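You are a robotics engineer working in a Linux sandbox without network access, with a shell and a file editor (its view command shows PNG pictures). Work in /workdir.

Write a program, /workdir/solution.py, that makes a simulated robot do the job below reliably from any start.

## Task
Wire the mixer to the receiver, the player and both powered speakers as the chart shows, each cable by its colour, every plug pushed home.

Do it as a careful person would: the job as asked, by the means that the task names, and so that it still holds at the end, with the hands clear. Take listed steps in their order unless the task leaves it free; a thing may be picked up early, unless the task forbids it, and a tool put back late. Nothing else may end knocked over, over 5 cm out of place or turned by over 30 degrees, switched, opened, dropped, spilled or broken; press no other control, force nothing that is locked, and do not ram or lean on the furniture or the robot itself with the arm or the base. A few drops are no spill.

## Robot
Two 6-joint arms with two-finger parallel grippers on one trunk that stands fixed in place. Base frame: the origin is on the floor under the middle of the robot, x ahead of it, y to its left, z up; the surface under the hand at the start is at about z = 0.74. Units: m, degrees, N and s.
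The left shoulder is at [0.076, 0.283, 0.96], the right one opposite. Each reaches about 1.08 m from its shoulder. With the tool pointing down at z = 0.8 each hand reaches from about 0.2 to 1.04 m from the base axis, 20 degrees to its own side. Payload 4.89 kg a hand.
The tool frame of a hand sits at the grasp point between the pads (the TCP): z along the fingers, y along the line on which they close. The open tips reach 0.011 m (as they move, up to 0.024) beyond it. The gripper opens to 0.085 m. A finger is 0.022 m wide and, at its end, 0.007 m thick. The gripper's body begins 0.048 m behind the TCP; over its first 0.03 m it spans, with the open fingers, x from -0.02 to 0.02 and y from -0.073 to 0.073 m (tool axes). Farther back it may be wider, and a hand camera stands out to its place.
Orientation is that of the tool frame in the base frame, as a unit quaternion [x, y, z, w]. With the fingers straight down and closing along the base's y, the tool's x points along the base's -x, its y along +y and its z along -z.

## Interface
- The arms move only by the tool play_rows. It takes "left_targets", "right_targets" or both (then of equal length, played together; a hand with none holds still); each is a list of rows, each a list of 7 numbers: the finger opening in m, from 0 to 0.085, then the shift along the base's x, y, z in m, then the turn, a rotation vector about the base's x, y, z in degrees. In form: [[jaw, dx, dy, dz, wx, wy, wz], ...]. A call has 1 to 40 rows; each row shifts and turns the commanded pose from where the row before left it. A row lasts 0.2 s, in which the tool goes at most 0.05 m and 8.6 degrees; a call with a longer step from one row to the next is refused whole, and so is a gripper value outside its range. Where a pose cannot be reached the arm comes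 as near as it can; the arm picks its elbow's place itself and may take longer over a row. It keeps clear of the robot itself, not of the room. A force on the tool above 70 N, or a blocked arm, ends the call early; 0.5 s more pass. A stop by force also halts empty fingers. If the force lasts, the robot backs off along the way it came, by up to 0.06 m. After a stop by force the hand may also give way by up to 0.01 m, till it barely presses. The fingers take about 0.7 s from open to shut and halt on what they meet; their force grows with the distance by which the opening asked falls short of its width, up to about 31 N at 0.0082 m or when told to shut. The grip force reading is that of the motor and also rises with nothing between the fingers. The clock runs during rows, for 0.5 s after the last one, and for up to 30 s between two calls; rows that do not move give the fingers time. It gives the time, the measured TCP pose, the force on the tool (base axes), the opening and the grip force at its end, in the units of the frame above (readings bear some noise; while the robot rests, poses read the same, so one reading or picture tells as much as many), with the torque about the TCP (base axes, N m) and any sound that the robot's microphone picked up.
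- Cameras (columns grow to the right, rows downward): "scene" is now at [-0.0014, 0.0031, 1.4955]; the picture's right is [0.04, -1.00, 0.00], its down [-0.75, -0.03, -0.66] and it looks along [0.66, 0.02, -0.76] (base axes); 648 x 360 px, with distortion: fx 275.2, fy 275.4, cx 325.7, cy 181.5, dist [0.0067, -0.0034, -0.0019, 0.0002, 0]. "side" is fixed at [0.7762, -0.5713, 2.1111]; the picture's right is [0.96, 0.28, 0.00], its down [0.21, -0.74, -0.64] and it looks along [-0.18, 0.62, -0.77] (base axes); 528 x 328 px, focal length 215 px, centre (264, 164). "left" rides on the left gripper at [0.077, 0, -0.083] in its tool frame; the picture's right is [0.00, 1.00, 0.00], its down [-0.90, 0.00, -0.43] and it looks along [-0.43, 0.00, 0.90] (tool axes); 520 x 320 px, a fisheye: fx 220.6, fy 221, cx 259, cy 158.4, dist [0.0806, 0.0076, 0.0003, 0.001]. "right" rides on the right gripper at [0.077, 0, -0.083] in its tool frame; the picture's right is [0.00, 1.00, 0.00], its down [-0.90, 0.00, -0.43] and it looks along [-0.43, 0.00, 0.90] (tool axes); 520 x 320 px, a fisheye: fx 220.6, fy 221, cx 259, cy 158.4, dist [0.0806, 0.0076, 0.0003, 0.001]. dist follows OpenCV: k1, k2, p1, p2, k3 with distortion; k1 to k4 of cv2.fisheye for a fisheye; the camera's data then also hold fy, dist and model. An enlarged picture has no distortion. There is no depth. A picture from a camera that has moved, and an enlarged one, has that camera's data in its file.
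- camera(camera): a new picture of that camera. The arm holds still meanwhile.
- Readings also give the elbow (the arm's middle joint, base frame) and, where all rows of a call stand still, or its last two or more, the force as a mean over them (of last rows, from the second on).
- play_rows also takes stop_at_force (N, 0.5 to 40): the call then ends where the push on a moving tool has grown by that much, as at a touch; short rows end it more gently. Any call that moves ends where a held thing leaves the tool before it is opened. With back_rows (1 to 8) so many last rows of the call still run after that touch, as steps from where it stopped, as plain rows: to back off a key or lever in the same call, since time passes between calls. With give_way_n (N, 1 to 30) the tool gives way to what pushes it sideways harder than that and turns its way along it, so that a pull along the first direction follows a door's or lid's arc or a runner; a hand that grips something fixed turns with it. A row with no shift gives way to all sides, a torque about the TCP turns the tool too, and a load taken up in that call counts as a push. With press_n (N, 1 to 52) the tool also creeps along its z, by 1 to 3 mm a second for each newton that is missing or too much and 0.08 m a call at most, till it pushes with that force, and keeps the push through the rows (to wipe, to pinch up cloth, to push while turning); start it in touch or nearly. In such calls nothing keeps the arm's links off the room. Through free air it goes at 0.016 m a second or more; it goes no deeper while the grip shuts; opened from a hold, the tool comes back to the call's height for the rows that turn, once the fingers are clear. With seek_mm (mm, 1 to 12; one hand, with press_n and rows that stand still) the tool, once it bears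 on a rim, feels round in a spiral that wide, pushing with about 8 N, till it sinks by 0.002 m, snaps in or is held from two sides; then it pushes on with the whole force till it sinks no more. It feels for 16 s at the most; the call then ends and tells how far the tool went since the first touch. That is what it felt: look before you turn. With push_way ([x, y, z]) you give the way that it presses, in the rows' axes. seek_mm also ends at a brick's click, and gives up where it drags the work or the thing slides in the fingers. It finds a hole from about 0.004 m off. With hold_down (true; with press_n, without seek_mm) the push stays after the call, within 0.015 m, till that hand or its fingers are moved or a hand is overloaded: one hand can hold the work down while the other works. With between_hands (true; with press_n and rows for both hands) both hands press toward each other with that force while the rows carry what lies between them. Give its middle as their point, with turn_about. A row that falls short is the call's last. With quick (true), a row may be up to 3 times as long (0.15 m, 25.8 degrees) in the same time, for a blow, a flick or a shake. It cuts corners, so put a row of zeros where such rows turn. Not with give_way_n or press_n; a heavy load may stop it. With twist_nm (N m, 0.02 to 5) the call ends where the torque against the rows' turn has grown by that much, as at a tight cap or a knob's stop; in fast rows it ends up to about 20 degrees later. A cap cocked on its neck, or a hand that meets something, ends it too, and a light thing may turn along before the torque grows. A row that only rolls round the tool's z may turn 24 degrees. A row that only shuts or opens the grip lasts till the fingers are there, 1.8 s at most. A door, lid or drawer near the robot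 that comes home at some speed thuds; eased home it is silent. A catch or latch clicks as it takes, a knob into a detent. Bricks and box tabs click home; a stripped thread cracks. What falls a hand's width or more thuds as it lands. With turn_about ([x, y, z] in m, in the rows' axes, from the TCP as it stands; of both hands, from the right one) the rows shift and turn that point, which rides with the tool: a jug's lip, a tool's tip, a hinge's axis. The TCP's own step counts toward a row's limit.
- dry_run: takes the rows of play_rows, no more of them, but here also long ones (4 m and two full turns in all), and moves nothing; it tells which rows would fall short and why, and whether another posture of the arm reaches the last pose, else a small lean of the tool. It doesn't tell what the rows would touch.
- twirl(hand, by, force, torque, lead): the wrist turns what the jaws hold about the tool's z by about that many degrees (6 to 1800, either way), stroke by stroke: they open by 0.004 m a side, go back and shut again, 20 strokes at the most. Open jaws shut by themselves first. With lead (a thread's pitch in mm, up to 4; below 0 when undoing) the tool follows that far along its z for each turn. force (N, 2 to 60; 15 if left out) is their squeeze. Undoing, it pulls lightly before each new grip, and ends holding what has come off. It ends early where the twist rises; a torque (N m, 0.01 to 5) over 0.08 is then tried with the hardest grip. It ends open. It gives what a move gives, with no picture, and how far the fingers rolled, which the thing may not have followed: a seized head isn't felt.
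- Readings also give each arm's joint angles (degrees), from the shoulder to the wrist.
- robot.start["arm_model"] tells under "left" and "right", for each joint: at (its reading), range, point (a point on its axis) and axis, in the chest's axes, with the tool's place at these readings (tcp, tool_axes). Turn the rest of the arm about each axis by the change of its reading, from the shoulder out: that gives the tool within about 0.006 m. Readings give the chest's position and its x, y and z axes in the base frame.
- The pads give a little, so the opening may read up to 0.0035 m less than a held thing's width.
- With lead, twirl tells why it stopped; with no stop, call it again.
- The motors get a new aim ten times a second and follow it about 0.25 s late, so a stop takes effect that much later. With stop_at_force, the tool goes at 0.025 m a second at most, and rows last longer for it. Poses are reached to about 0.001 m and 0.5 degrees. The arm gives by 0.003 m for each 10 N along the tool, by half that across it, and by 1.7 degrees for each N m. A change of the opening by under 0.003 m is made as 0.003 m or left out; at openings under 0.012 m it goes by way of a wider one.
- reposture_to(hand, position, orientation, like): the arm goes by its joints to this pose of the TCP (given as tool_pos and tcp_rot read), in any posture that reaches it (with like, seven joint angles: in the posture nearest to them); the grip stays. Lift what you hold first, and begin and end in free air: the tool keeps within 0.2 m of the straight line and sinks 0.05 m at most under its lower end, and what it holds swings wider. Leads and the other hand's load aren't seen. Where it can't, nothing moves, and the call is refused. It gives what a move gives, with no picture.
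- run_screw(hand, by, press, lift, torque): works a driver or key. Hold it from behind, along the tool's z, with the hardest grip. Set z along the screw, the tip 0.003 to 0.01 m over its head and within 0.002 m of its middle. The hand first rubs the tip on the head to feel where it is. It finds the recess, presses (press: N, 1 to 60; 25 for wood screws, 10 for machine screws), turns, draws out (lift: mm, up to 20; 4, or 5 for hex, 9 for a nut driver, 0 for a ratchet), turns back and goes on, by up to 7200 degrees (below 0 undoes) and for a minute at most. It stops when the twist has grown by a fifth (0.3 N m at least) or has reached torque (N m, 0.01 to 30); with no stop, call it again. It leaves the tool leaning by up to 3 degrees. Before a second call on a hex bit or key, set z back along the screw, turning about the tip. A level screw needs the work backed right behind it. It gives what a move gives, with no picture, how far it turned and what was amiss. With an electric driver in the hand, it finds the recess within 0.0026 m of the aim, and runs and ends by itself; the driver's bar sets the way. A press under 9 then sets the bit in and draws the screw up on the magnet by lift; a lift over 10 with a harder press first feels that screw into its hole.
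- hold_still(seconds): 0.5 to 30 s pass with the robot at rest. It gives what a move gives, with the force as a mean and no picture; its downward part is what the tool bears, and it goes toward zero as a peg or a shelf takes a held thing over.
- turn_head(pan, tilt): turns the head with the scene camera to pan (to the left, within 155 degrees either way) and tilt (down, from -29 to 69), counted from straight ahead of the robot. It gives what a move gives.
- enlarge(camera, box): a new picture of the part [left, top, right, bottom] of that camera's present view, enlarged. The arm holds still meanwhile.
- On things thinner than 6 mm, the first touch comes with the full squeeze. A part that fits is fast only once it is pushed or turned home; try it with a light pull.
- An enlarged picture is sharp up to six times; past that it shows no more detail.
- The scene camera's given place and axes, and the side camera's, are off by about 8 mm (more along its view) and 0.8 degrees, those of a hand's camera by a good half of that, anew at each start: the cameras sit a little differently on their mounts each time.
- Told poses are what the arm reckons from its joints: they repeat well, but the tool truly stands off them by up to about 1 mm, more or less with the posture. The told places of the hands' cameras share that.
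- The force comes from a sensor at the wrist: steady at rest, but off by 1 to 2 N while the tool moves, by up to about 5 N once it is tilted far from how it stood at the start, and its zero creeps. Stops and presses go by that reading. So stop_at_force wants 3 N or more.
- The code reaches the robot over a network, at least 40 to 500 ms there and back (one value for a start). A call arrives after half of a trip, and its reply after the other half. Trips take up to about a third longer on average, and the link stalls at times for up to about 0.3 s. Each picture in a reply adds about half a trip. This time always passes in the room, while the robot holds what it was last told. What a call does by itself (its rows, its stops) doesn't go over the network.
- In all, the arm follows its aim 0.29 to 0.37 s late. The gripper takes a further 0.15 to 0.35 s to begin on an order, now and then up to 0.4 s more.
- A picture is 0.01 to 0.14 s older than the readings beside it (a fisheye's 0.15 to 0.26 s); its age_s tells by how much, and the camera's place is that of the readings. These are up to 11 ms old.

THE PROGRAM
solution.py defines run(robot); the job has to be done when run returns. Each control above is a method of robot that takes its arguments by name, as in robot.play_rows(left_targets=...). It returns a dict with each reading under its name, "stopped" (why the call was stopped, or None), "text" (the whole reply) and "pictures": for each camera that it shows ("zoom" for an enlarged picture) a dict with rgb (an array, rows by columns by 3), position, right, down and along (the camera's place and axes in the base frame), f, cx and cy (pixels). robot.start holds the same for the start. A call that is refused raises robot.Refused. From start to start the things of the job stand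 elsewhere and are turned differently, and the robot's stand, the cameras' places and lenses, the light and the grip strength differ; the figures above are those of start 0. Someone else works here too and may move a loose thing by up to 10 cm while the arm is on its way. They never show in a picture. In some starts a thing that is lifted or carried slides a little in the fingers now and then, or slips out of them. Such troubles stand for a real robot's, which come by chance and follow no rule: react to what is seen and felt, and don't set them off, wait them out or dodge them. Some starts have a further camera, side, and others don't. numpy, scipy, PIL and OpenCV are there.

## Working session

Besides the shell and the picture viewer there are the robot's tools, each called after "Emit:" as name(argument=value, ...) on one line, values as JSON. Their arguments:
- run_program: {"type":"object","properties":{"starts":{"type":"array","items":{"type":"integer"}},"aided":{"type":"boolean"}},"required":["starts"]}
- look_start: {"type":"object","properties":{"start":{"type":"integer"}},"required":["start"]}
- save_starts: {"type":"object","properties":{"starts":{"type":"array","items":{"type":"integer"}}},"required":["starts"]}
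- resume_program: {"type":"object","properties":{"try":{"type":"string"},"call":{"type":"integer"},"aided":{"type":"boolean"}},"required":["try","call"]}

Start 0 reads:
time_s: 0.0
left_tool_pos: [0.6229, 0.3515, 1.1081]
left_tcp_rot: [0.0, 1.0, 0.0, 0.0]
left_ft_force: [0.0, 0.0, 0.0]
left_torque: [0.0, 0.0, 0.0]
left_width: 0.0851
left_grasp_force: 0.0
left_joint angles: [-6.7, 8.1, 0.0, 86.4, 94.5, 90.0, -6.7]
left_elbow: [0.12, 0.4202, 1.381]
right_tool_pos: [0.543, -0.1402, 1.0084]
right_tcp_rot: [0.0, 1.0, 0.0, 0.001]
right_ft_force: [0.0, 0.0, 0.0]
right_torque: [0.0, 0.0, 0.0]
right_width: 0.0851
right_grasp_force: 0.2
right_joint angles: [16.2, 9.6, 0.0, 99.5, 109.2, 90.0, 16.2]
right_elbow: [0.1259, -0.393, 1.379]
chest position: [0.0, 0.0001, 0.9599]
chest axes: [[1.0, 0.0, 0.0], [0.0, 1.0, 0.0], [0.0, 0.0, 1.0]]
head pan, tilt: [2.1, 49.0]
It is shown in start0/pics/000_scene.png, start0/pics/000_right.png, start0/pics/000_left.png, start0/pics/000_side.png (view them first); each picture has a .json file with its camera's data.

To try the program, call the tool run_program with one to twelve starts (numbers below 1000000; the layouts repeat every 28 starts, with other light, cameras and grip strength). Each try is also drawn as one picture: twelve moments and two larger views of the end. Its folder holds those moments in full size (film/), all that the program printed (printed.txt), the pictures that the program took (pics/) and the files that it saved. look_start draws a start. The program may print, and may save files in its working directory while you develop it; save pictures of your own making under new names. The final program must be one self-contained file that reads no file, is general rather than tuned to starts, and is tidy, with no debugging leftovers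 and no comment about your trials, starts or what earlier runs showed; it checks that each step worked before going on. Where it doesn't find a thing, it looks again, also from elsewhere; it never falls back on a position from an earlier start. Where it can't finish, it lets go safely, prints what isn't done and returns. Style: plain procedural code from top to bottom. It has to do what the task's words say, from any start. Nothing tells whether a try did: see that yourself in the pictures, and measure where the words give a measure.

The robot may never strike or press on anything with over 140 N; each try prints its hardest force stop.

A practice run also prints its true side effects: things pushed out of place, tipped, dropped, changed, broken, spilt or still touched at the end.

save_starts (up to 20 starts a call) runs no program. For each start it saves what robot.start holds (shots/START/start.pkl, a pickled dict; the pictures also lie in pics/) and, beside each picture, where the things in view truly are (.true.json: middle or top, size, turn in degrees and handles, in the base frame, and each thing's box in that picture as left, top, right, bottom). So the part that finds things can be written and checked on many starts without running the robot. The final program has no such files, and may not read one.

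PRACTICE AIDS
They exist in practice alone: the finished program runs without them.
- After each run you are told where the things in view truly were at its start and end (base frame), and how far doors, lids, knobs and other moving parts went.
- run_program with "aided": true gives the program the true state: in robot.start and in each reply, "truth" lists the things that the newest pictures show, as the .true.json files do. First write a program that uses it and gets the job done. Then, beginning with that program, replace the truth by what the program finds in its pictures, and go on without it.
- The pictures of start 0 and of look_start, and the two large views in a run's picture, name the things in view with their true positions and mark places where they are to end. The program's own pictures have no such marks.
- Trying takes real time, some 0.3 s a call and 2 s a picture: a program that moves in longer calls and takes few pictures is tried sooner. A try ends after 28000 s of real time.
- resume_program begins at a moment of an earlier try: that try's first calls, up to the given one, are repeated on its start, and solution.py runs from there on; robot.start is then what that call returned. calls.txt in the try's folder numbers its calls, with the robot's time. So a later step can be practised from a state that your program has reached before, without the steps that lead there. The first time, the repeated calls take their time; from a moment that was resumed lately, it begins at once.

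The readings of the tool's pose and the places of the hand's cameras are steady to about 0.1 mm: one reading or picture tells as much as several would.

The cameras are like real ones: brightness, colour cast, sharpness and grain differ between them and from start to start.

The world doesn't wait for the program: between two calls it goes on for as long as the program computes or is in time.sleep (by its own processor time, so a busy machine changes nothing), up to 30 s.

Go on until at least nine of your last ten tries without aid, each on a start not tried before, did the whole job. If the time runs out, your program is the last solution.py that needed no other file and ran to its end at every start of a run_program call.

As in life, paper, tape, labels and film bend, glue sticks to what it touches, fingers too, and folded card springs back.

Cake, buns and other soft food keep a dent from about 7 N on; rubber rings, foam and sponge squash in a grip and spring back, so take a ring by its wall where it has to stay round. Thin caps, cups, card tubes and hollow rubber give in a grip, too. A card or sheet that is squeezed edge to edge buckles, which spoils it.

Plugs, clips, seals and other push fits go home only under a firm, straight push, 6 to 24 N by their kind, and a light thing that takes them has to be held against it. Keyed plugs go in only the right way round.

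```bash
cd /workdir; ls -laR . | head -50; cat start0/pics/*.json; nproc; free -g; python3 -c "import cv2, numpy, scipy; print(cv2.__version__, numpy.__version__, scipy.__version__)"
```

```text
.:
total 16
drwxr-xr-x  4 agent agent 4096 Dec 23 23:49 .
drwxr-xr-x 22 root  root  4096 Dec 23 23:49 ..
drwxr-xr-x  2 agent agent 4096 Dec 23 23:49 pics
drwxr-xr-x  3 agent agent 4096 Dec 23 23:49 start0

./pics:
total 8
drwxr-xr-x 2 agent agent 4096 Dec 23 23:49 .
drwxr-xr-x 4 agent agent 4096 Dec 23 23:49 ..

./start0:
total 12
drwxr-xr-x 3 agent agent 4096 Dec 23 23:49 .
drwxr-xr-x 4 agent agent 4096 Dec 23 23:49 ..
drwxr-xr-x 2 agent agent 4096 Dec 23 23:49 pics

./start0/pics:
total 1088
drwxr-xr-x 2 agent agent   4096 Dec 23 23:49 .
drwxr-xr-x 3 agent agent   4096 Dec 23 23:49 ..
-rw-r--r-- 1 agent agent    269 Jan  1  1970 000_left.json
-rw-r--r-- 1 agent agent 246245 Jan  1  1970 000_left.png
-rw-r--r-- 1 agent agent    268 Jan  1  1970 000_right.json
-rw-r--r-- 1 agent agent 281993 Jan  1  1970 000_right.png
-rw-r--r-- 1 agent agent    276 Jan  1  1970 000_scene.json
-rw-r--r-- 1 agent agent 296520 Jan  1  1970 000_scene.png
-rw-r--r-- 1 agent agent    197 Jan  1  1970 000_side.json
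-rw-r--r-- 1 agent agent 255521 Jan  1  1970 000_side.png
{"position": [0.5459, 0.3507, 1.1911], "right": [-0.0018, 1.0, 0.0007], "down": [0.9034, 0.0013, 0.4288], "along": [0.4288, 0.0014, -0.9034], "f": 220.6, "cx": 259.0, "cy": 158.4, "fy": 221.0, "dist": [0.0806, 0.0076, 0.0003, 0.001], "model": "fisheye", "age_s": 0.233}{"position": [0.4661, -0.14, 1.0918], "right": [-0.0014, 1.0, 0.0017], "down": [0.9031, 0.0005, 0.4292], "along": [0.4292, 0.0022, -0.9031], "f": 220.6, "cx": 259.0, "cy": 158.4, "fy": 221.0, "dist": [0.0806, 0.0076, 0.0003, 0.001], "model": "fisheye", "age_s": 0.246}{"position": [-0.0014, 0.0031, 1.4955], "right": [0.0371, -0.9993, 0.0], "down": [-0.7547, -0.028, -0.6554], "along": [0.655, 0.0243, -0.7553], "f": 275.2, "cx": 325.7, "cy": 181.5, "fy": 275.4, "dist": [0.0067, -0.0034, -0.0019, 0.0002, 0], "model": "radial", "age_s": 0.023}{"position": [0.7762, -0.5713, 2.1111], "right": [0.9606, 0.2779, 0.0], "down": [0.2133, -0.7375, -0.6407], "along": [-0.178, 0.6155, -0.7678], "f": 215.3, "cx": 264.0, "cy": 164.0, "age_s": 0.077}2
               total        used        free      shared  buff/cache   available
Mem:               3           0           3           0           0           3
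Swap:              0           0           0
4.12.0 2.3.5 1.16.1
```

View /workdir/start0/pics/000_scene.png

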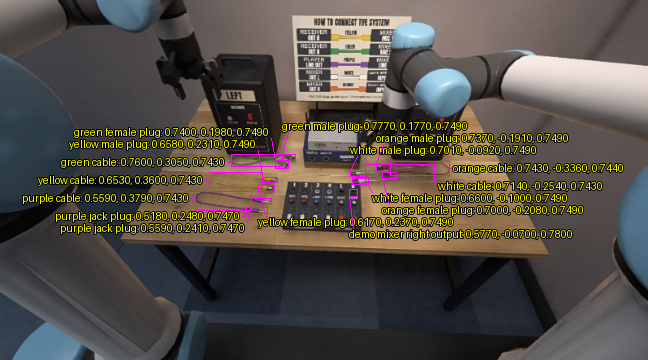

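View /workdir/start0/pics/000_right.png

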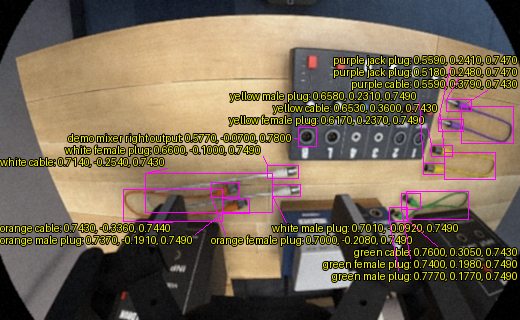

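View /workdir/start0/pics/000_left.png

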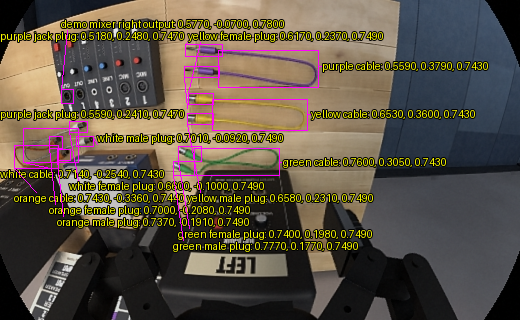

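View /workdir/start0/pics/000_side.png

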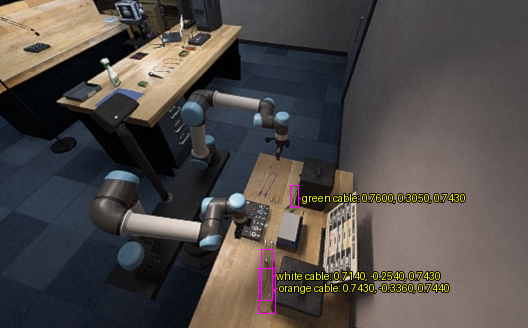

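Emit:
save_starts(starts=[0,1,2,3,4,5,6,7,8,9,10,11,12,13])

```text
shots/0: start.pkl, pics/000_scene.true.json, pics/000_right.true.json, pics/000_left.true.json, pics/000_side.true.json
shots/1: start.pkl, pics/000_scene.true.json, pics/000_right.true.json, pics/000_left.true.json, pics/000_side.true.json
shots/2: start.pkl, pics/000_scene.true.json, pics/000_right.true.json, pics/000_left.true.json, pics/000_side.true.json
shots/3: start.pkl, pics/000_scene.true.json, pics/000_right.true.json, pics/000_left.true.json, pics/000_side.true.json
shots/4: start.pkl, pics/000_scene.true.json, pics/000_right.true.json, pics/000_left.true.json, pics/000_side.true.json
shots/5: start.pkl, pics/000_scene.true.json, pics/000_right.true.json, pics/000_left.true.json, pics/000_side.true.json
shots/6: start.pkl, pics/000_scene.true.json, pics/000_right.true.json, pics/000_left.true.json, pics/000_side.true.json
shots/7: start.pkl, pics/000_scene.true.json, pics/000_right.true.json, pics/000_left.true.json, pics/000_side.true.json
shots/8: start.pkl, pics/000_scene.true.json, pics/000_right.true.json, pics/000_left.true.json, pics/000_side.true.json
shots/9: start.pkl, pics/000_scene.true.json, pics/000_right.true.json, pics/000_left.true.json, pics/000_side.true.json
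shots/10: start.pkl, pics/000_scene.true.json, pics/000_right.true.json, pics/000_left.true.json, pics/000_side.true.json
shots/11: start.pkl, pics/000_scene.true.json, pics/000_right.true.json, pics/000_left.true.json, pics/000_side.true.json
shots/12: start.pkl, pics/000_scene.true.json, pics/000_right.true.json, pics/000_left.true.json, pics/000_side.true.json
shots/13: start.pkl, pics/000_scene.true.json, pics/000_right.true.json, pics/000_left.true.json, pics/000_side.true.json
```

Emit:
save_starts(starts=[14,15,16,17,18,19,20,21,22,23,24,25,26,27])

```text
shots/14: start.pkl, pics/000_scene.true.json, pics/000_right.true.json, pics/000_left.true.json, pics/000_side.true.json
shots/15: start.pkl, pics/000_scene.true.json, pics/000_right.true.json, pics/000_left.true.json, pics/000_side.true.json
shots/16: start.pkl, pics/000_scene.true.json, pics/000_right.true.json, pics/000_left.true.json, pics/000_side.true.json
shots/17: start.pkl, pics/000_scene.true.json, pics/000_right.true.json, pics/000_left.true.json, pics/000_side.true.json
shots/18: start.pkl, pics/000_scene.true.json, pics/000_right.true.json, pics/000_left.true.json, pics/000_side.true.json
shots/19: start.pkl, pics/000_scene.true.json, pics/000_right.true.json, pics/000_left.true.json, pics/000_side.true.json
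shots/20: start.pkl, pics/000_scene.true.json, pics/000_right.true.json, pics/000_left.true.json, pics/000_side.true.json
shots/21: start.pkl, pics/000_scene.true.json, pics/000_right.true.json, pics/000_left.true.json, pics/000_side.true.json
shots/22: start.pkl, pics/000_scene.true.json, pics/000_right.true.json, pics/000_left.true.json, pics/000_side.true.json
shots/23: start.pkl, pics/000_scene.true.json, pics/000_right.true.json, pics/000_left.true.json, pics/000_side.true.json
shots/24: start.pkl, pics/000_scene.true.json, pics/000_right.true.json, pics/000_left.true.json, pics/000_side.true.json
shots/25: start.pkl, pics/000_scene.true.json, pics/000_right.true.json, pics/000_left.true.json, pics/000_side.true.json
shots/26: start.pkl, pics/000_scene.true.json, pics/000_right.true.json, pics/000_left.true.json, pics/000_side.true.json
shots/27: start.pkl, pics/000_scene.true.json, pics/000_right.true.json, pics/000_left.true.json, pics/000_side.true.json
```

```bash
cd /workdir; ls -R shots/0; for f in shots/0/pics/*.true.json; do echo $f; cat $f; echo; done; python3 -c "
import pickle
s=pickle.load(open('shots/0/start.pkl','rb'))
for k,v in s.items():
    if k=='pictures':
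        for c,p in v.items(): print(c,{a:(b if a!='rgb' else b.shape) for a,b in p.items()})
    else: print(k,':',v)
"
```

```text
shots/0:
pics
start.pkl

shots/0/pics:
000_left.json
000_left.png
000_left.true.json
000_right.json
000_right.png
000_right.true.json
000_scene.json
000_scene.png
000_scene.true.json
000_side.json
000_side.png
000_side.true.json
shots/0/pics/000_left.true.json
{"time_s": 0.0, "things": [{"name": "white cable", "centre": [0.714, -0.254, 0.743], "corners": [[0.665, -0.124, 0.749], [0.723, -0.377, 0.743], [0.755, -0.37, 0.743], [0.706, -0.115, 0.749]], "top_z": 0.749, "box": [23, 128, 78, 162]}, {"name": "white female plug", "centre": [0.66, -0.1, 0.749], "size": [0.019, 0.019, 0.052], "yaw": -175.0, "tilt": 90, "foot_top_z": [0.74, 0.759], "box": [69, 121, 87, 132]}, {"name": "white male plug", "centre": [0.701, -0.092, 0.749], "size": [0.019, 0.019, 0.052], "yaw": 19.0, "tilt": 91, "foot_top_z": [0.739, 0.76], "box": [76, 136, 93, 146]}, {"name": "orange cable", "centre": [0.743, -0.336, 0.744], "corners": [[0.709, -0.23, 0.748], [0.721, -0.43, 0.744], [0.765, -0.43, 0.743], [0.746, -0.213, 0.749]], "top_z": 0.749, "box": [14, 145, 58, 168]}, {"name": "orange female plug", "centre": [0.7, -0.208, 0.749], "size": [0.019, 0.019, 0.052], "yaw": -169.0, "tilt": 92, "foot_top_z": [0.737, 0.761], "box": [49, 136, 62, 148]}, {"name": "orange male plug", "centre": [0.737, -0.191, 0.749], "size": [0.019, 0.019, 0.052], "yaw": 148.0, "tilt": 91, "foot_top_z": [0.739, 0.759], "box": [57, 149, 70, 160]}, {"name": "yellow cable", "centre": [0.653, 0.36, 0.743], "corners": [[0.62, 0.261, 0.749], [0.661, 0.255, 0.749], [0.679, 0.446, 0.743], [0.646, 0.446, 0.743]], "top_z": 0.749, "box": [212, 99, 307, 130]}, {"name": "yellow female plug", "centre": [0.617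, 0.237, 0.749], "size": [0.019, 0.019, 0.052], "yaw": 25.0, "tilt": 90, "foot_top_z": [0.74, 0.759], "box": [188, 93, 213, 104]}, {"name": "yellow male plug", "centre": [0.658, 0.231, 0.749], "size": [0.019, 0.019, 0.052], "yaw": 137.0, "tilt": 91, "foot_top_z": [0.74, 0.759], "box": [187, 113, 213, 124]}, {"name": "green cable", "centre": [0.76, 0.305, 0.743], "corners": [[0.74, 0.391, 0.743], [0.752, 0.219, 0.749], [0.788, 0.198, 0.747], [0.769, 0.393, 0.743]], "top_z": 0.749, "box": [194, 148, 279, 175]}, {"name": "green female plug", "centre": [0.74, 0.198, 0.749], "size": [0.019, 0.019, 0.052], "yaw": -9.0, "tilt": 91, "foot_top_z": [0.739, 0.759], "box": [178, 146, 201, 161]}, {"name": "green male plug", "centre": [0.777, 0.177, 0.749], "size": [0.019, 0.019, 0.052], "yaw": 9.0, "tilt": 94, "foot_top_z": [0.737, 0.761], "box": [173, 161, 194, 175]}, {"name": "purple cable", "centre": [0.559, 0.379, 0.743], "corners": [[0.523, 0.28, 0.747], [0.564, 0.274, 0.747], [0.587, 0.465, 0.743], [0.558, 0.469, 0.743]], "top_z": 0.747, "box": [218, 50, 318, 87]}, {"name": "purple jack plug", "centre": [0.518, 0.248, 0.747], "size": [0.014, 0.014, 0.07], "yaw": 9.0, "tilt": 90, "foot_top_z": [0.74, 0.754], "box": [185, 44, 222, 56]}, {"name": "purple jack plug", "centre": [0.559, 0.241, 0.747], "size": [0.014, 0.014, 0.07], "yaw": 156.0, "tilt": 90, "foot_top_z": [0.74, 0.754], "box": [184, 66, 219, 77]}, {"name": "demo mixer right output", "centre": [0.577, -0.07, 0.78], "moves": "slides", "axis": [0.0, 0.0, 1.0], "now": -0.0, "shut_open": [0.0, 0.0], "box": [61, 89, 73, 103]}]}
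shots/0/pics/000_right.true.json
{"time_s": 0.0, "things": [{"name": "white cable", "centre": [0.714, -0.254, 0.743], "corners": [[0.665, -0.124, 0.749], [0.723, -0.377, 0.743], [0.755, -0.37, 0.743], [0.706, -0.115, 0.749]], "top_z": 0.749, "box": [145, 173, 272, 212]}, {"name": "white female plug", "centre": [0.66, -0.1, 0.749], "size": [0.019, 0.019, 0.052], "yaw": -175.0, "tilt": 90, "foot_top_z": [0.74, 0.759], "box": [267, 165, 298, 178]}, {"name": "white male plug", "centre": [0.701, -0.092, 0.749], "size": [0.019, 0.019, 0.052], "yaw": 19.0, "tilt": 91, "foot_top_z": [0.739, 0.76], "box": [272, 184, 300, 196]}, {"name": "orange cable", "centre": [0.743, -0.336, 0.744], "corners": [[0.709, -0.23, 0.748], [0.721, -0.43, 0.744], [0.765, -0.43, 0.743], [0.746, -0.213, 0.749]], "top_z": 0.749, "box": [123, 189, 222, 221]}, {"name": "orange female plug", "centre": [0.7, -0.208, 0.749], "size": [0.019, 0.019, 0.052], "yaw": -169.0, "tilt": 92, "foot_top_z": [0.737, 0.761], "box": [211, 182, 239, 197]}, {"name": "orange male plug", "centre": [0.737, -0.191, 0.749], "size": [0.019, 0.019, 0.052], "yaw": 148.0, "tilt": 91, "foot_top_z": [0.739, 0.759], "box": [222, 198, 249, 213]}, {"name": "yellow cable", "centre": [0.653, 0.36, 0.743], "corners": [[0.62, 0.261, 0.749], [0.661, 0.255, 0.749], [0.679, 0.446, 0.743], [0.646, 0.446, 0.743]], "top_z": 0.749, "box": [444, 152, 495, 179]}, {"name": "yellow female plug", "centre": [0.617, 0.237, 0.749], "size": [0.019, 0.019, 0.052], "yaw": 25.0, "tilt": 90, "foot_top_z": [0.74, 0.759], "box": [431, 145, 452, 156]}, {"name": "yellow male plug", "centre": [0.658, 0.231, 0.749], "size": [0.019, 0.019, 0.052], "yaw": 137.0, "tilt": 91, "foot_top_z": [0.74, 0.759], "box": [423, 163, 444, 174]}, {"name": "green cable", "centre": [0.76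, 0.305, 0.743], "corners": [[0.74, 0.391, 0.743], [0.752, 0.219, 0.749], [0.788, 0.198, 0.747], [0.769, 0.393, 0.743]], "top_z": 0.749, "box": [406, 191, 468, 219]}, {"name": "green female plug", "centre": [0.74, 0.198, 0.749], "size": [0.019, 0.019, 0.052], "yaw": -9.0, "tilt": 91, "foot_top_z": [0.739, 0.759], "box": [401, 193, 420, 209]}, {"name": "green male plug", "centre": [0.777, 0.177, 0.749], "size": [0.019, 0.019, 0.052], "yaw": 9.0, "tilt": 94, "foot_top_z": [0.737, 0.761], "box": [389, 207, 407, 221]}, {"name": "purple cable", "centre": [0.559, 0.379, 0.743], "corners": [[0.523, 0.28, 0.747], [0.564, 0.274, 0.747], [0.587, 0.465, 0.743], [0.558, 0.469, 0.743]], "top_z": 0.747, "box": [461, 106, 513, 143]}, {"name": "purple jack plug", "centre": [0.518, 0.248, 0.747], "size": [0.014, 0.014, 0.07], "yaw": 9.0, "tilt": 90, "foot_top_z": [0.74, 0.754], "box": [446, 99, 471, 111]}, {"name": "purple jack plug", "centre": [0.559, 0.241, 0.747], "size": [0.014, 0.014, 0.07], "yaw": 156.0, "tilt": 90, "foot_top_z": [0.74, 0.754], "box": [438, 119, 463, 131]}, {"name": "demo mixer right output", "centre": [0.577, -0.07, 0.78], "moves": "slides", "axis": [0.0, 0.0, 1.0], "now": -0.0, "shut_open": [0.0, 0.0], "box": [298, 127, 316, 146]}]}
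shots/0/pics/000_scene.true.json
{"time_s": 0.0, "things": [{"name": "white cable", "centre": [0.714, -0.254, 0.743], "corners": [[0.665, -0.124, 0.749], [0.723, -0.377, 0.743], [0.755, -0.37, 0.743], [0.706, -0.115, 0.749]], "top_z": 0.749, "box": [365, 164, 434, 181]}, {"name": "white female plug", "centre": [0.66, -0.1, 0.749], "size": [0.019, 0.019, 0.052], "yaw": -175.0, "tilt": 90, "foot_top_z": [0.74, 0.759], "box": [352, 178, 368, 184]}, {"name": "white male plug", "centre": [0.701, -0.092, 0.749], "size": [0.019, 0.019, 0.052], "yaw": 19.0, "tilt": 91, "foot_top_z": [0.739, 0.76], "box": [350, 171, 365, 176]}, {"name": "orange cable", "centre": [0.743, -0.336, 0.744], "corners": [[0.709, -0.23, 0.748], [0.721, -0.43, 0.744], [0.765, -0.43, 0.743], [0.746, -0.213, 0.749]], "top_z": 0.749, "box": [390, 161, 449, 175]}, {"name": "orange female plug", "centre": [0.7, -0.208, 0.749], "size": [0.019, 0.019, 0.052], "yaw": -169.0, "tilt": 92, "foot_top_z": [0.737, 0.761], "box": [382, 172, 396, 178]}, {"name": "orange male plug", "centre": [0.737, -0.191, 0.749], "size": [0.019, 0.019, 0.052], "yaw": 148.0, "tilt": 91, "foot_top_z": [0.739, 0.759], "box": [376, 164, 390, 171]}, {"name": "yellow cable", "centre": [0.653, 0.36, 0.743], "corners": [[0.62, 0.261, 0.749], [0.661, 0.255, 0.749], [0.679, 0.446, 0.743], [0.646, 0.446, 0.743]], "top_z": 0.749, "box": [209, 172, 262, 187]}, {"name": "yellow female plug", "centre": [0.617, 0.237, 0.749], "size": [0.019, 0.019, 0.052], "yaw": 25.0, "tilt": 90, "foot_top_z": [0.74, 0.759], "box": [258, 185, 274, 191]}, {"name": "yellow male plug", "centre": [0.658, 0.231, 0.749], "size": [0.019, 0.019, 0.052], "yaw": 137.0, "tilt": 91, "foot_top_z": [0.74, 0.759], "box": [262, 177, 277, 182]}, {"name": "green cable", "centre": [0.76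, 0.305, 0.743], "corners": [[0.74, 0.391, 0.743], [0.752, 0.219, 0.749], [0.788, 0.198, 0.747], [0.769, 0.393, 0.743]], "top_z": 0.749, "box": [231, 154, 283, 166]}, {"name": "green female plug", "centre": [0.74, 0.198, 0.749], "size": [0.019, 0.019, 0.052], "yaw": -9.0, "tilt": 91, "foot_top_z": [0.739, 0.759], "box": [275, 160, 288, 168]}, {"name": "green male plug", "centre": [0.777, 0.177, 0.749], "size": [0.019, 0.019, 0.052], "yaw": 9.0, "tilt": 94, "foot_top_z": [0.737, 0.761], "box": [282, 154, 295, 161]}, {"name": "purple cable", "centre": [0.559, 0.379, 0.743], "corners": [[0.523, 0.28, 0.747], [0.564, 0.274, 0.747], [0.587, 0.465, 0.743], [0.558, 0.469, 0.743]], "top_z": 0.747, "box": [195, 191, 251, 210]}, {"name": "purple jack plug", "centre": [0.518, 0.248, 0.747], "size": [0.014, 0.014, 0.07], "yaw": 9.0, "tilt": 90, "foot_top_z": [0.74, 0.754], "box": [246, 207, 267, 213]}, {"name": "purple jack plug", "centre": [0.559, 0.241, 0.747], "size": [0.014, 0.014, 0.07], "yaw": 156.0, "tilt": 90, "foot_top_z": [0.74, 0.754], "box": [251, 198, 271, 203]}, {"name": "demo mixer right output", "centre": [0.577, -0.07, 0.78], "moves": "slides", "axis": [0.0, 0.0, 1.0], "now": -0.0, "shut_open": [0.0, 0.0], "box": [349, 189, 357, 196]}]}
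shots/0/pics/000_side.true.json
{"time_s": 0.0, "things": [{"name": "white cable", "centre": [0.714, -0.254, 0.743], "corners": [[0.665, -0.124, 0.749], [0.723, -0.377, 0.743], [0.755, -0.37, 0.743], [0.706, -0.115, 0.749]], "top_z": 0.749, "box": [261, 249, 272, 300]}, {"name": "white female plug", "centre": [0.66, -0.1, 0.749], "size": [0.019, 0.019, 0.052], "yaw": -175.0, "tilt": 90, "foot_top_z": [0.74, 0.759]}, {"name": "white male plug", "centre": [0.701, -0.092, 0.749], "size": [0.019, 0.019, 0.052], "yaw": 19.0, "tilt": 91, "foot_top_z": [0.739, 0.76]}, {"name": "orange cable", "centre": [0.743, -0.336, 0.744], "corners": [[0.709, -0.23, 0.748], [0.721, -0.43, 0.744], [0.765, -0.43, 0.743], [0.746, -0.213, 0.749]], "top_z": 0.749, "box": [258, 268, 275, 313]}, {"name": "orange female plug", "centre": [0.7, -0.208, 0.749], "size": [0.019, 0.019, 0.052], "yaw": -169.0, "tilt": 92, "foot_top_z": [0.737, 0.761]}, {"name": "orange male plug", "centre": [0.737, -0.191, 0.749], "size": [0.019, 0.019, 0.052], "yaw": 148.0, "tilt": 91, "foot_top_z": [0.739, 0.759]}, {"name": "yellow cable", "centre": [0.653, 0.36, 0.743], "corners": [[0.62, 0.261, 0.749], [0.661, 0.255, 0.749], [0.679, 0.446, 0.743], [0.646, 0.446, 0.743]], "top_z": 0.749}, {"name": "yellow female plug", "centre": [0.617, 0.237, 0.749], "size": [0.019, 0.019, 0.052], "yaw": 25.0, "tilt": 90, "foot_top_z": [0.74, 0.759]}, {"name": "yellow male plug", "centre": [0.658, 0.231, 0.749], "size": [0.019, 0.019, 0.052], "yaw": 137.0, "tilt": 91, "foot_top_z": [0.74, 0.759]}, {"name": "green cable", "centre": [0.76, 0.305, 0.743], "corners": [[0.74, 0.391, 0.743], [0.752, 0.219, 0.749], [0.788, 0.198, 0.747], [0.769, 0.393, 0.743]], "top_z": 0.749, "box": [290, 185, 298, 207]}, {"name": "green female plug", "centre":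 [0.74, 0.198, 0.749], "size": [0.019, 0.019, 0.052], "yaw": -9.0, "tilt": 91, "foot_top_z": [0.739, 0.759]}, {"name": "green male plug", "centre": [0.777, 0.177, 0.749], "size": [0.019, 0.019, 0.052], "yaw": 9.0, "tilt": 94, "foot_top_z": [0.737, 0.761]}, {"name": "purple cable", "centre": [0.559, 0.379, 0.743], "corners": [[0.523, 0.28, 0.747], [0.564, 0.274, 0.747], [0.587, 0.465, 0.743], [0.558, 0.469, 0.743]], "top_z": 0.747}, {"name": "purple jack plug", "centre": [0.518, 0.248, 0.747], "size": [0.014, 0.014, 0.07], "yaw": 9.0, "tilt": 90, "foot_top_z": [0.74, 0.754]}, {"name": "purple jack plug", "centre": [0.559, 0.241, 0.747], "size": [0.014, 0.014, 0.07], "yaw": 156.0, "tilt": 90, "foot_top_z": [0.74, 0.754]}, {"name": "demo mixer right output", "centre": [0.577, -0.07, 0.78], "moves": "slides", "axis": [0.0, 0.0, 1.0], "now": -0.0, "shut_open": [0.0, 0.0]}]}
stopped : None
text : time_s: 0.0
left_tool_pos: [0.6229, 0.3515, 1.1081]
left_tcp_rot: [0.0, 1.0, 0.0, 0.0]
left_ft_force: [0.0, 0.0, 0.0]
left_torque: [0.0, 0.0, 0.0]
left_width: 0.0851
left_grasp_force: 0.0
left_joint angles: [-6.7, 8.1, 0.0, 86.4, 94.5, 90.0, -6.7]
left_elbow: [0.12, 0.4202, 1.381]
right_tool_pos: [0.543, -0.1402, 1.0084]
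right_tcp_rot: [0.0, 1.0, 0.0, 0.001]
right_ft_force: [0.0, 0.0, 0.0]
right_torque: [0.0, 0.0, 0.0]
right_width: 0.0851
right_grasp_force: 0.2
right_joint angles: [16.2, 9.6, 0.0, 99.5, 109.2, 90.0, 16.2]
right_elbow: [0.1259, -0.393, 1.379]
chest position: [0.0, 0.0001, 0.9599]
chest axes: [[1.0, 0.0, 0.0], [0.0, 1.0, 0.0], [0.0, 0.0, 1.0]]
head pan, tilt: [2.1, 49.0]
time_s : 0.0
left_tool_pos : [0.6229, 0.3515, 1.1081]
left_tcp_rot : [0.0, 1.0, 0.0, 0.0]
left_ft_force : [0.0, 0.0, 0.0]
left_torque : [0.0, 0.0, 0.0]
left_width : 0.0851
left_grasp_force : 0.0
left_joint angles : [-6.7, 8.1, 0.0, 86.4, 94.5, 90.0, -6.7]
left_elbow : [0.12, 0.4202, 1.381]
right_tool_pos : [0.543, -0.1402, 1.0084]
right_tcp_rot : [0.0, 1.0, 0.0, 0.001]
right_ft_force : [0.0, 0.0, 0.0]
right_torque : [0.0, 0.0, 0.0]
right_width : 0.0851
right_grasp_force : 0.2
right_joint angles : [16.2, 9.6, 0.0, 99.5, 109.2, 90.0, 16.2]
right_elbow : [0.1259, -0.393, 1.379]
chest position : [0.0, 0.0001, 0.9599]
chest axes : [[1.0, 0.0, 0.0], [0.0, 1.0, 0.0], [0.0, 0.0, 1.0]]
head pan, tilt : [2.1, 49.0]
scene {'position': array([-1.4000e-03,  3.1000e-03,  1.4955e+00]), 'right': array([ 0.0371, -0.9993,  0.    ]), 'down': array([-0.7547, -0.028 , -0.6554]), 'along': array([ 0.655 ,  0.0243, -0.7553]), 'f': 275.2, 'cx': 325.7, 'cy': 181.5, 'fy': 275.4, 'dist': array([ 0.0067, -0.0034, -0.0019,  0.0002,  0.    ]), 'model': 'radial', 'age_s': 0.023, 'rgb': (360, 648, 3)}
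right {'position': array([ 0.4661, -0.14  ,  1.0918]), 'right': array([-0.0014,  1.    ,  0.0017]), 'down': array([9.031e-01, 5.000e-04, 4.292e-01]), 'along': array([ 0.4292,  0.0022, -0.9031]), 'f': 220.6, 'cx': 259.0, 'cy': 158.4, 'fy': 221.0, 'dist': array([0.0806, 0.0076, 0.0003, 0.001 ]), 'model': 'fisheye', 'age_s': 0.246, 'rgb': (320, 520, 3)}
left {'position': array([0.5459, 0.3507, 1.1911]), 'right': array([-1.8e-03,  1.0e+00,  7.0e-04]), 'down': array([0.9034, 0.0013, 0.4288]), 'along': array([ 0.4288,  0.0014, -0.9034]), 'f': 220.6, 'cx': 259.0, 'cy': 158.4, 'fy': 221.0, 'dist': array([0.0806, 0.0076, 0.0003, 0.001 ]), 'model': 'fisheye', 'age_s': 0.233, 'rgb': (320, 520, 3)}
side {'position': array([ 0.7762, -0.5713,  2.1111]), 'right': array([0.9606, 0.2779, 0.    ]), 'down': array([ 0.2133, -0.7375, -0.6407]), 'along': array([-0.178 ,  0.6155, -0.7678]), 'f': 215.3, 'cx': 264.0, 'cy': 164.0, 'age_s': 0.077, 'rgb': (328, 528, 3)}
arm_model : {'left': {'at': [-6.74, 8.11, 0.0, 86.36, 94.49, 89.98, -6.7], 'range': [[-170.0, 170.0], [-95.0, 112.0], [0.0, 0.0], [2.0, 164.0], [-66.0, 273.0], [-170.0, 170.0], [-175.0, 175.0]], 'point': [[0.06, 0.42, 0.0], [0.0762, 0.283, 0.0], [0.0762, 0.283, 0.0], [0.1204, 0.4201, 0.4208], [0.5085, 0.4659, 0.3902], [0.5234, 0.3398, 0.3902], [0.6227, 0.3515, 0.2903]], 'axis': [[0.0, 0.0, -1.0], [-0.1173, 0.9931, 0.0], [0.0, 0.0, 0.0], [-0.1173, 0.9931, 0.0], [0.1173, -0.9931, 0.0], [0.9931, 0.1173, 0.0005], [-0.0005, 0.0002, 1.0]], 'slides': [False, False, False, False, False, False, False], 'tcp': [0.6228, 0.3515, 0.1482], 'tool_axes': [[-1.0, -0.0006, -0.0005], [-0.0006, 1.0, -0.0002], [0.0005, -0.0002, -1.0]]}, 'right': {'at': [16.2, 9.65, 0.0, 99.51, 109.22, 89.98, 16.19], 'range': [[-170.0, 170.0], [-95.0, 112.0], [0.0, 0.0],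 [2.0, 164.0], [-66.0, 273.0], [-170.0, 170.0], [-175.0, 175.0]], 'point': [[0.06, -0.42, 0.0], [0.0215, -0.2875, 0.0], [0.0215, -0.2875, 0.0], [0.1264, -0.3934, 0.419], [0.482, -0.2901, 0.2904], [0.4466, -0.1682, 0.2904], [0.5427, -0.1402, 0.1905]], 'axis': [[0.0, 0.0, 1.0], [-0.2789, 0.9603, 0.0], [0.0, 0.0, 0.0], [-0.2789, 0.9603, 0.0], [0.2789, -0.9603, 0.0], [-0.9603, -0.2789, -0.0012], [0.001, 0.0006, -1.0]], 'slides': [False, False, False, False, False, False, False], 'tcp': [0.5429, -0.1401, 0.0484], 'tool_axes': [[-1.0, -0.0001, -0.001], [-0.0001, 1.0, 0.0006], [0.001, 0.0006, -1.0]]}}
```

```bash
cd /workdir; mkdir -p v; cat > mont.py <<'E'
import sys, numpy as np, cv2
def mont(files, out, cols, scale=1.0, crop=None, label=True):
    ims=[]
    for f in files:
        im=cv2.imread(f)
        if crop: im=im[crop[1]:crop[3],crop[0]:crop[2]]
        if scale!=1: im=cv2.resize(im,None,fx=scale,fy=scale,interpolation=cv2.INTER_CUBIC if scale>1 else cv2.INTER_AREA)
        im=im.copy()
        if label: cv2.putText(im,f[-28:],(4,12),0,0.4,(0,255,255),1)
        ims.append(im)
    H=max(i.shape[0] for i in ims);W=max(i.shape[1] for i in ims)
    rows=(len(ims)+cols-1)//cols
    M=np.zeros((rows*H,cols*W,3),np.uint8)
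    for k,i in enumerate(ims): M[k//cols*H:k//cols*H+i.shape[0],k%cols*W:k%cols*W+i.shape[1]]=i
    cv2.imwrite(out,M)
if __name__=='__main__':
    mont(sys.argv[4:],sys.argv[1],int(sys.argv[2]),float(sys.argv[3]))
E
python3 -c "
from mont import *
mont([f'shots/{i}/pics/000_scene.png' for i in range(0,6)],'v/a.png',2,2.2,(130,0,530,270))
mont([f'shots/{i}/pics/000_scene.png' for i in range(6,12)],'v/b.png',2,2.2,(130,0,530,270))
mont([f'shots/{i}/pics/000_{c}.png' for i in range(0,2) for c in ('left','right')],'v/c.png',2,1.8)
"
```

```text
(no output)
```

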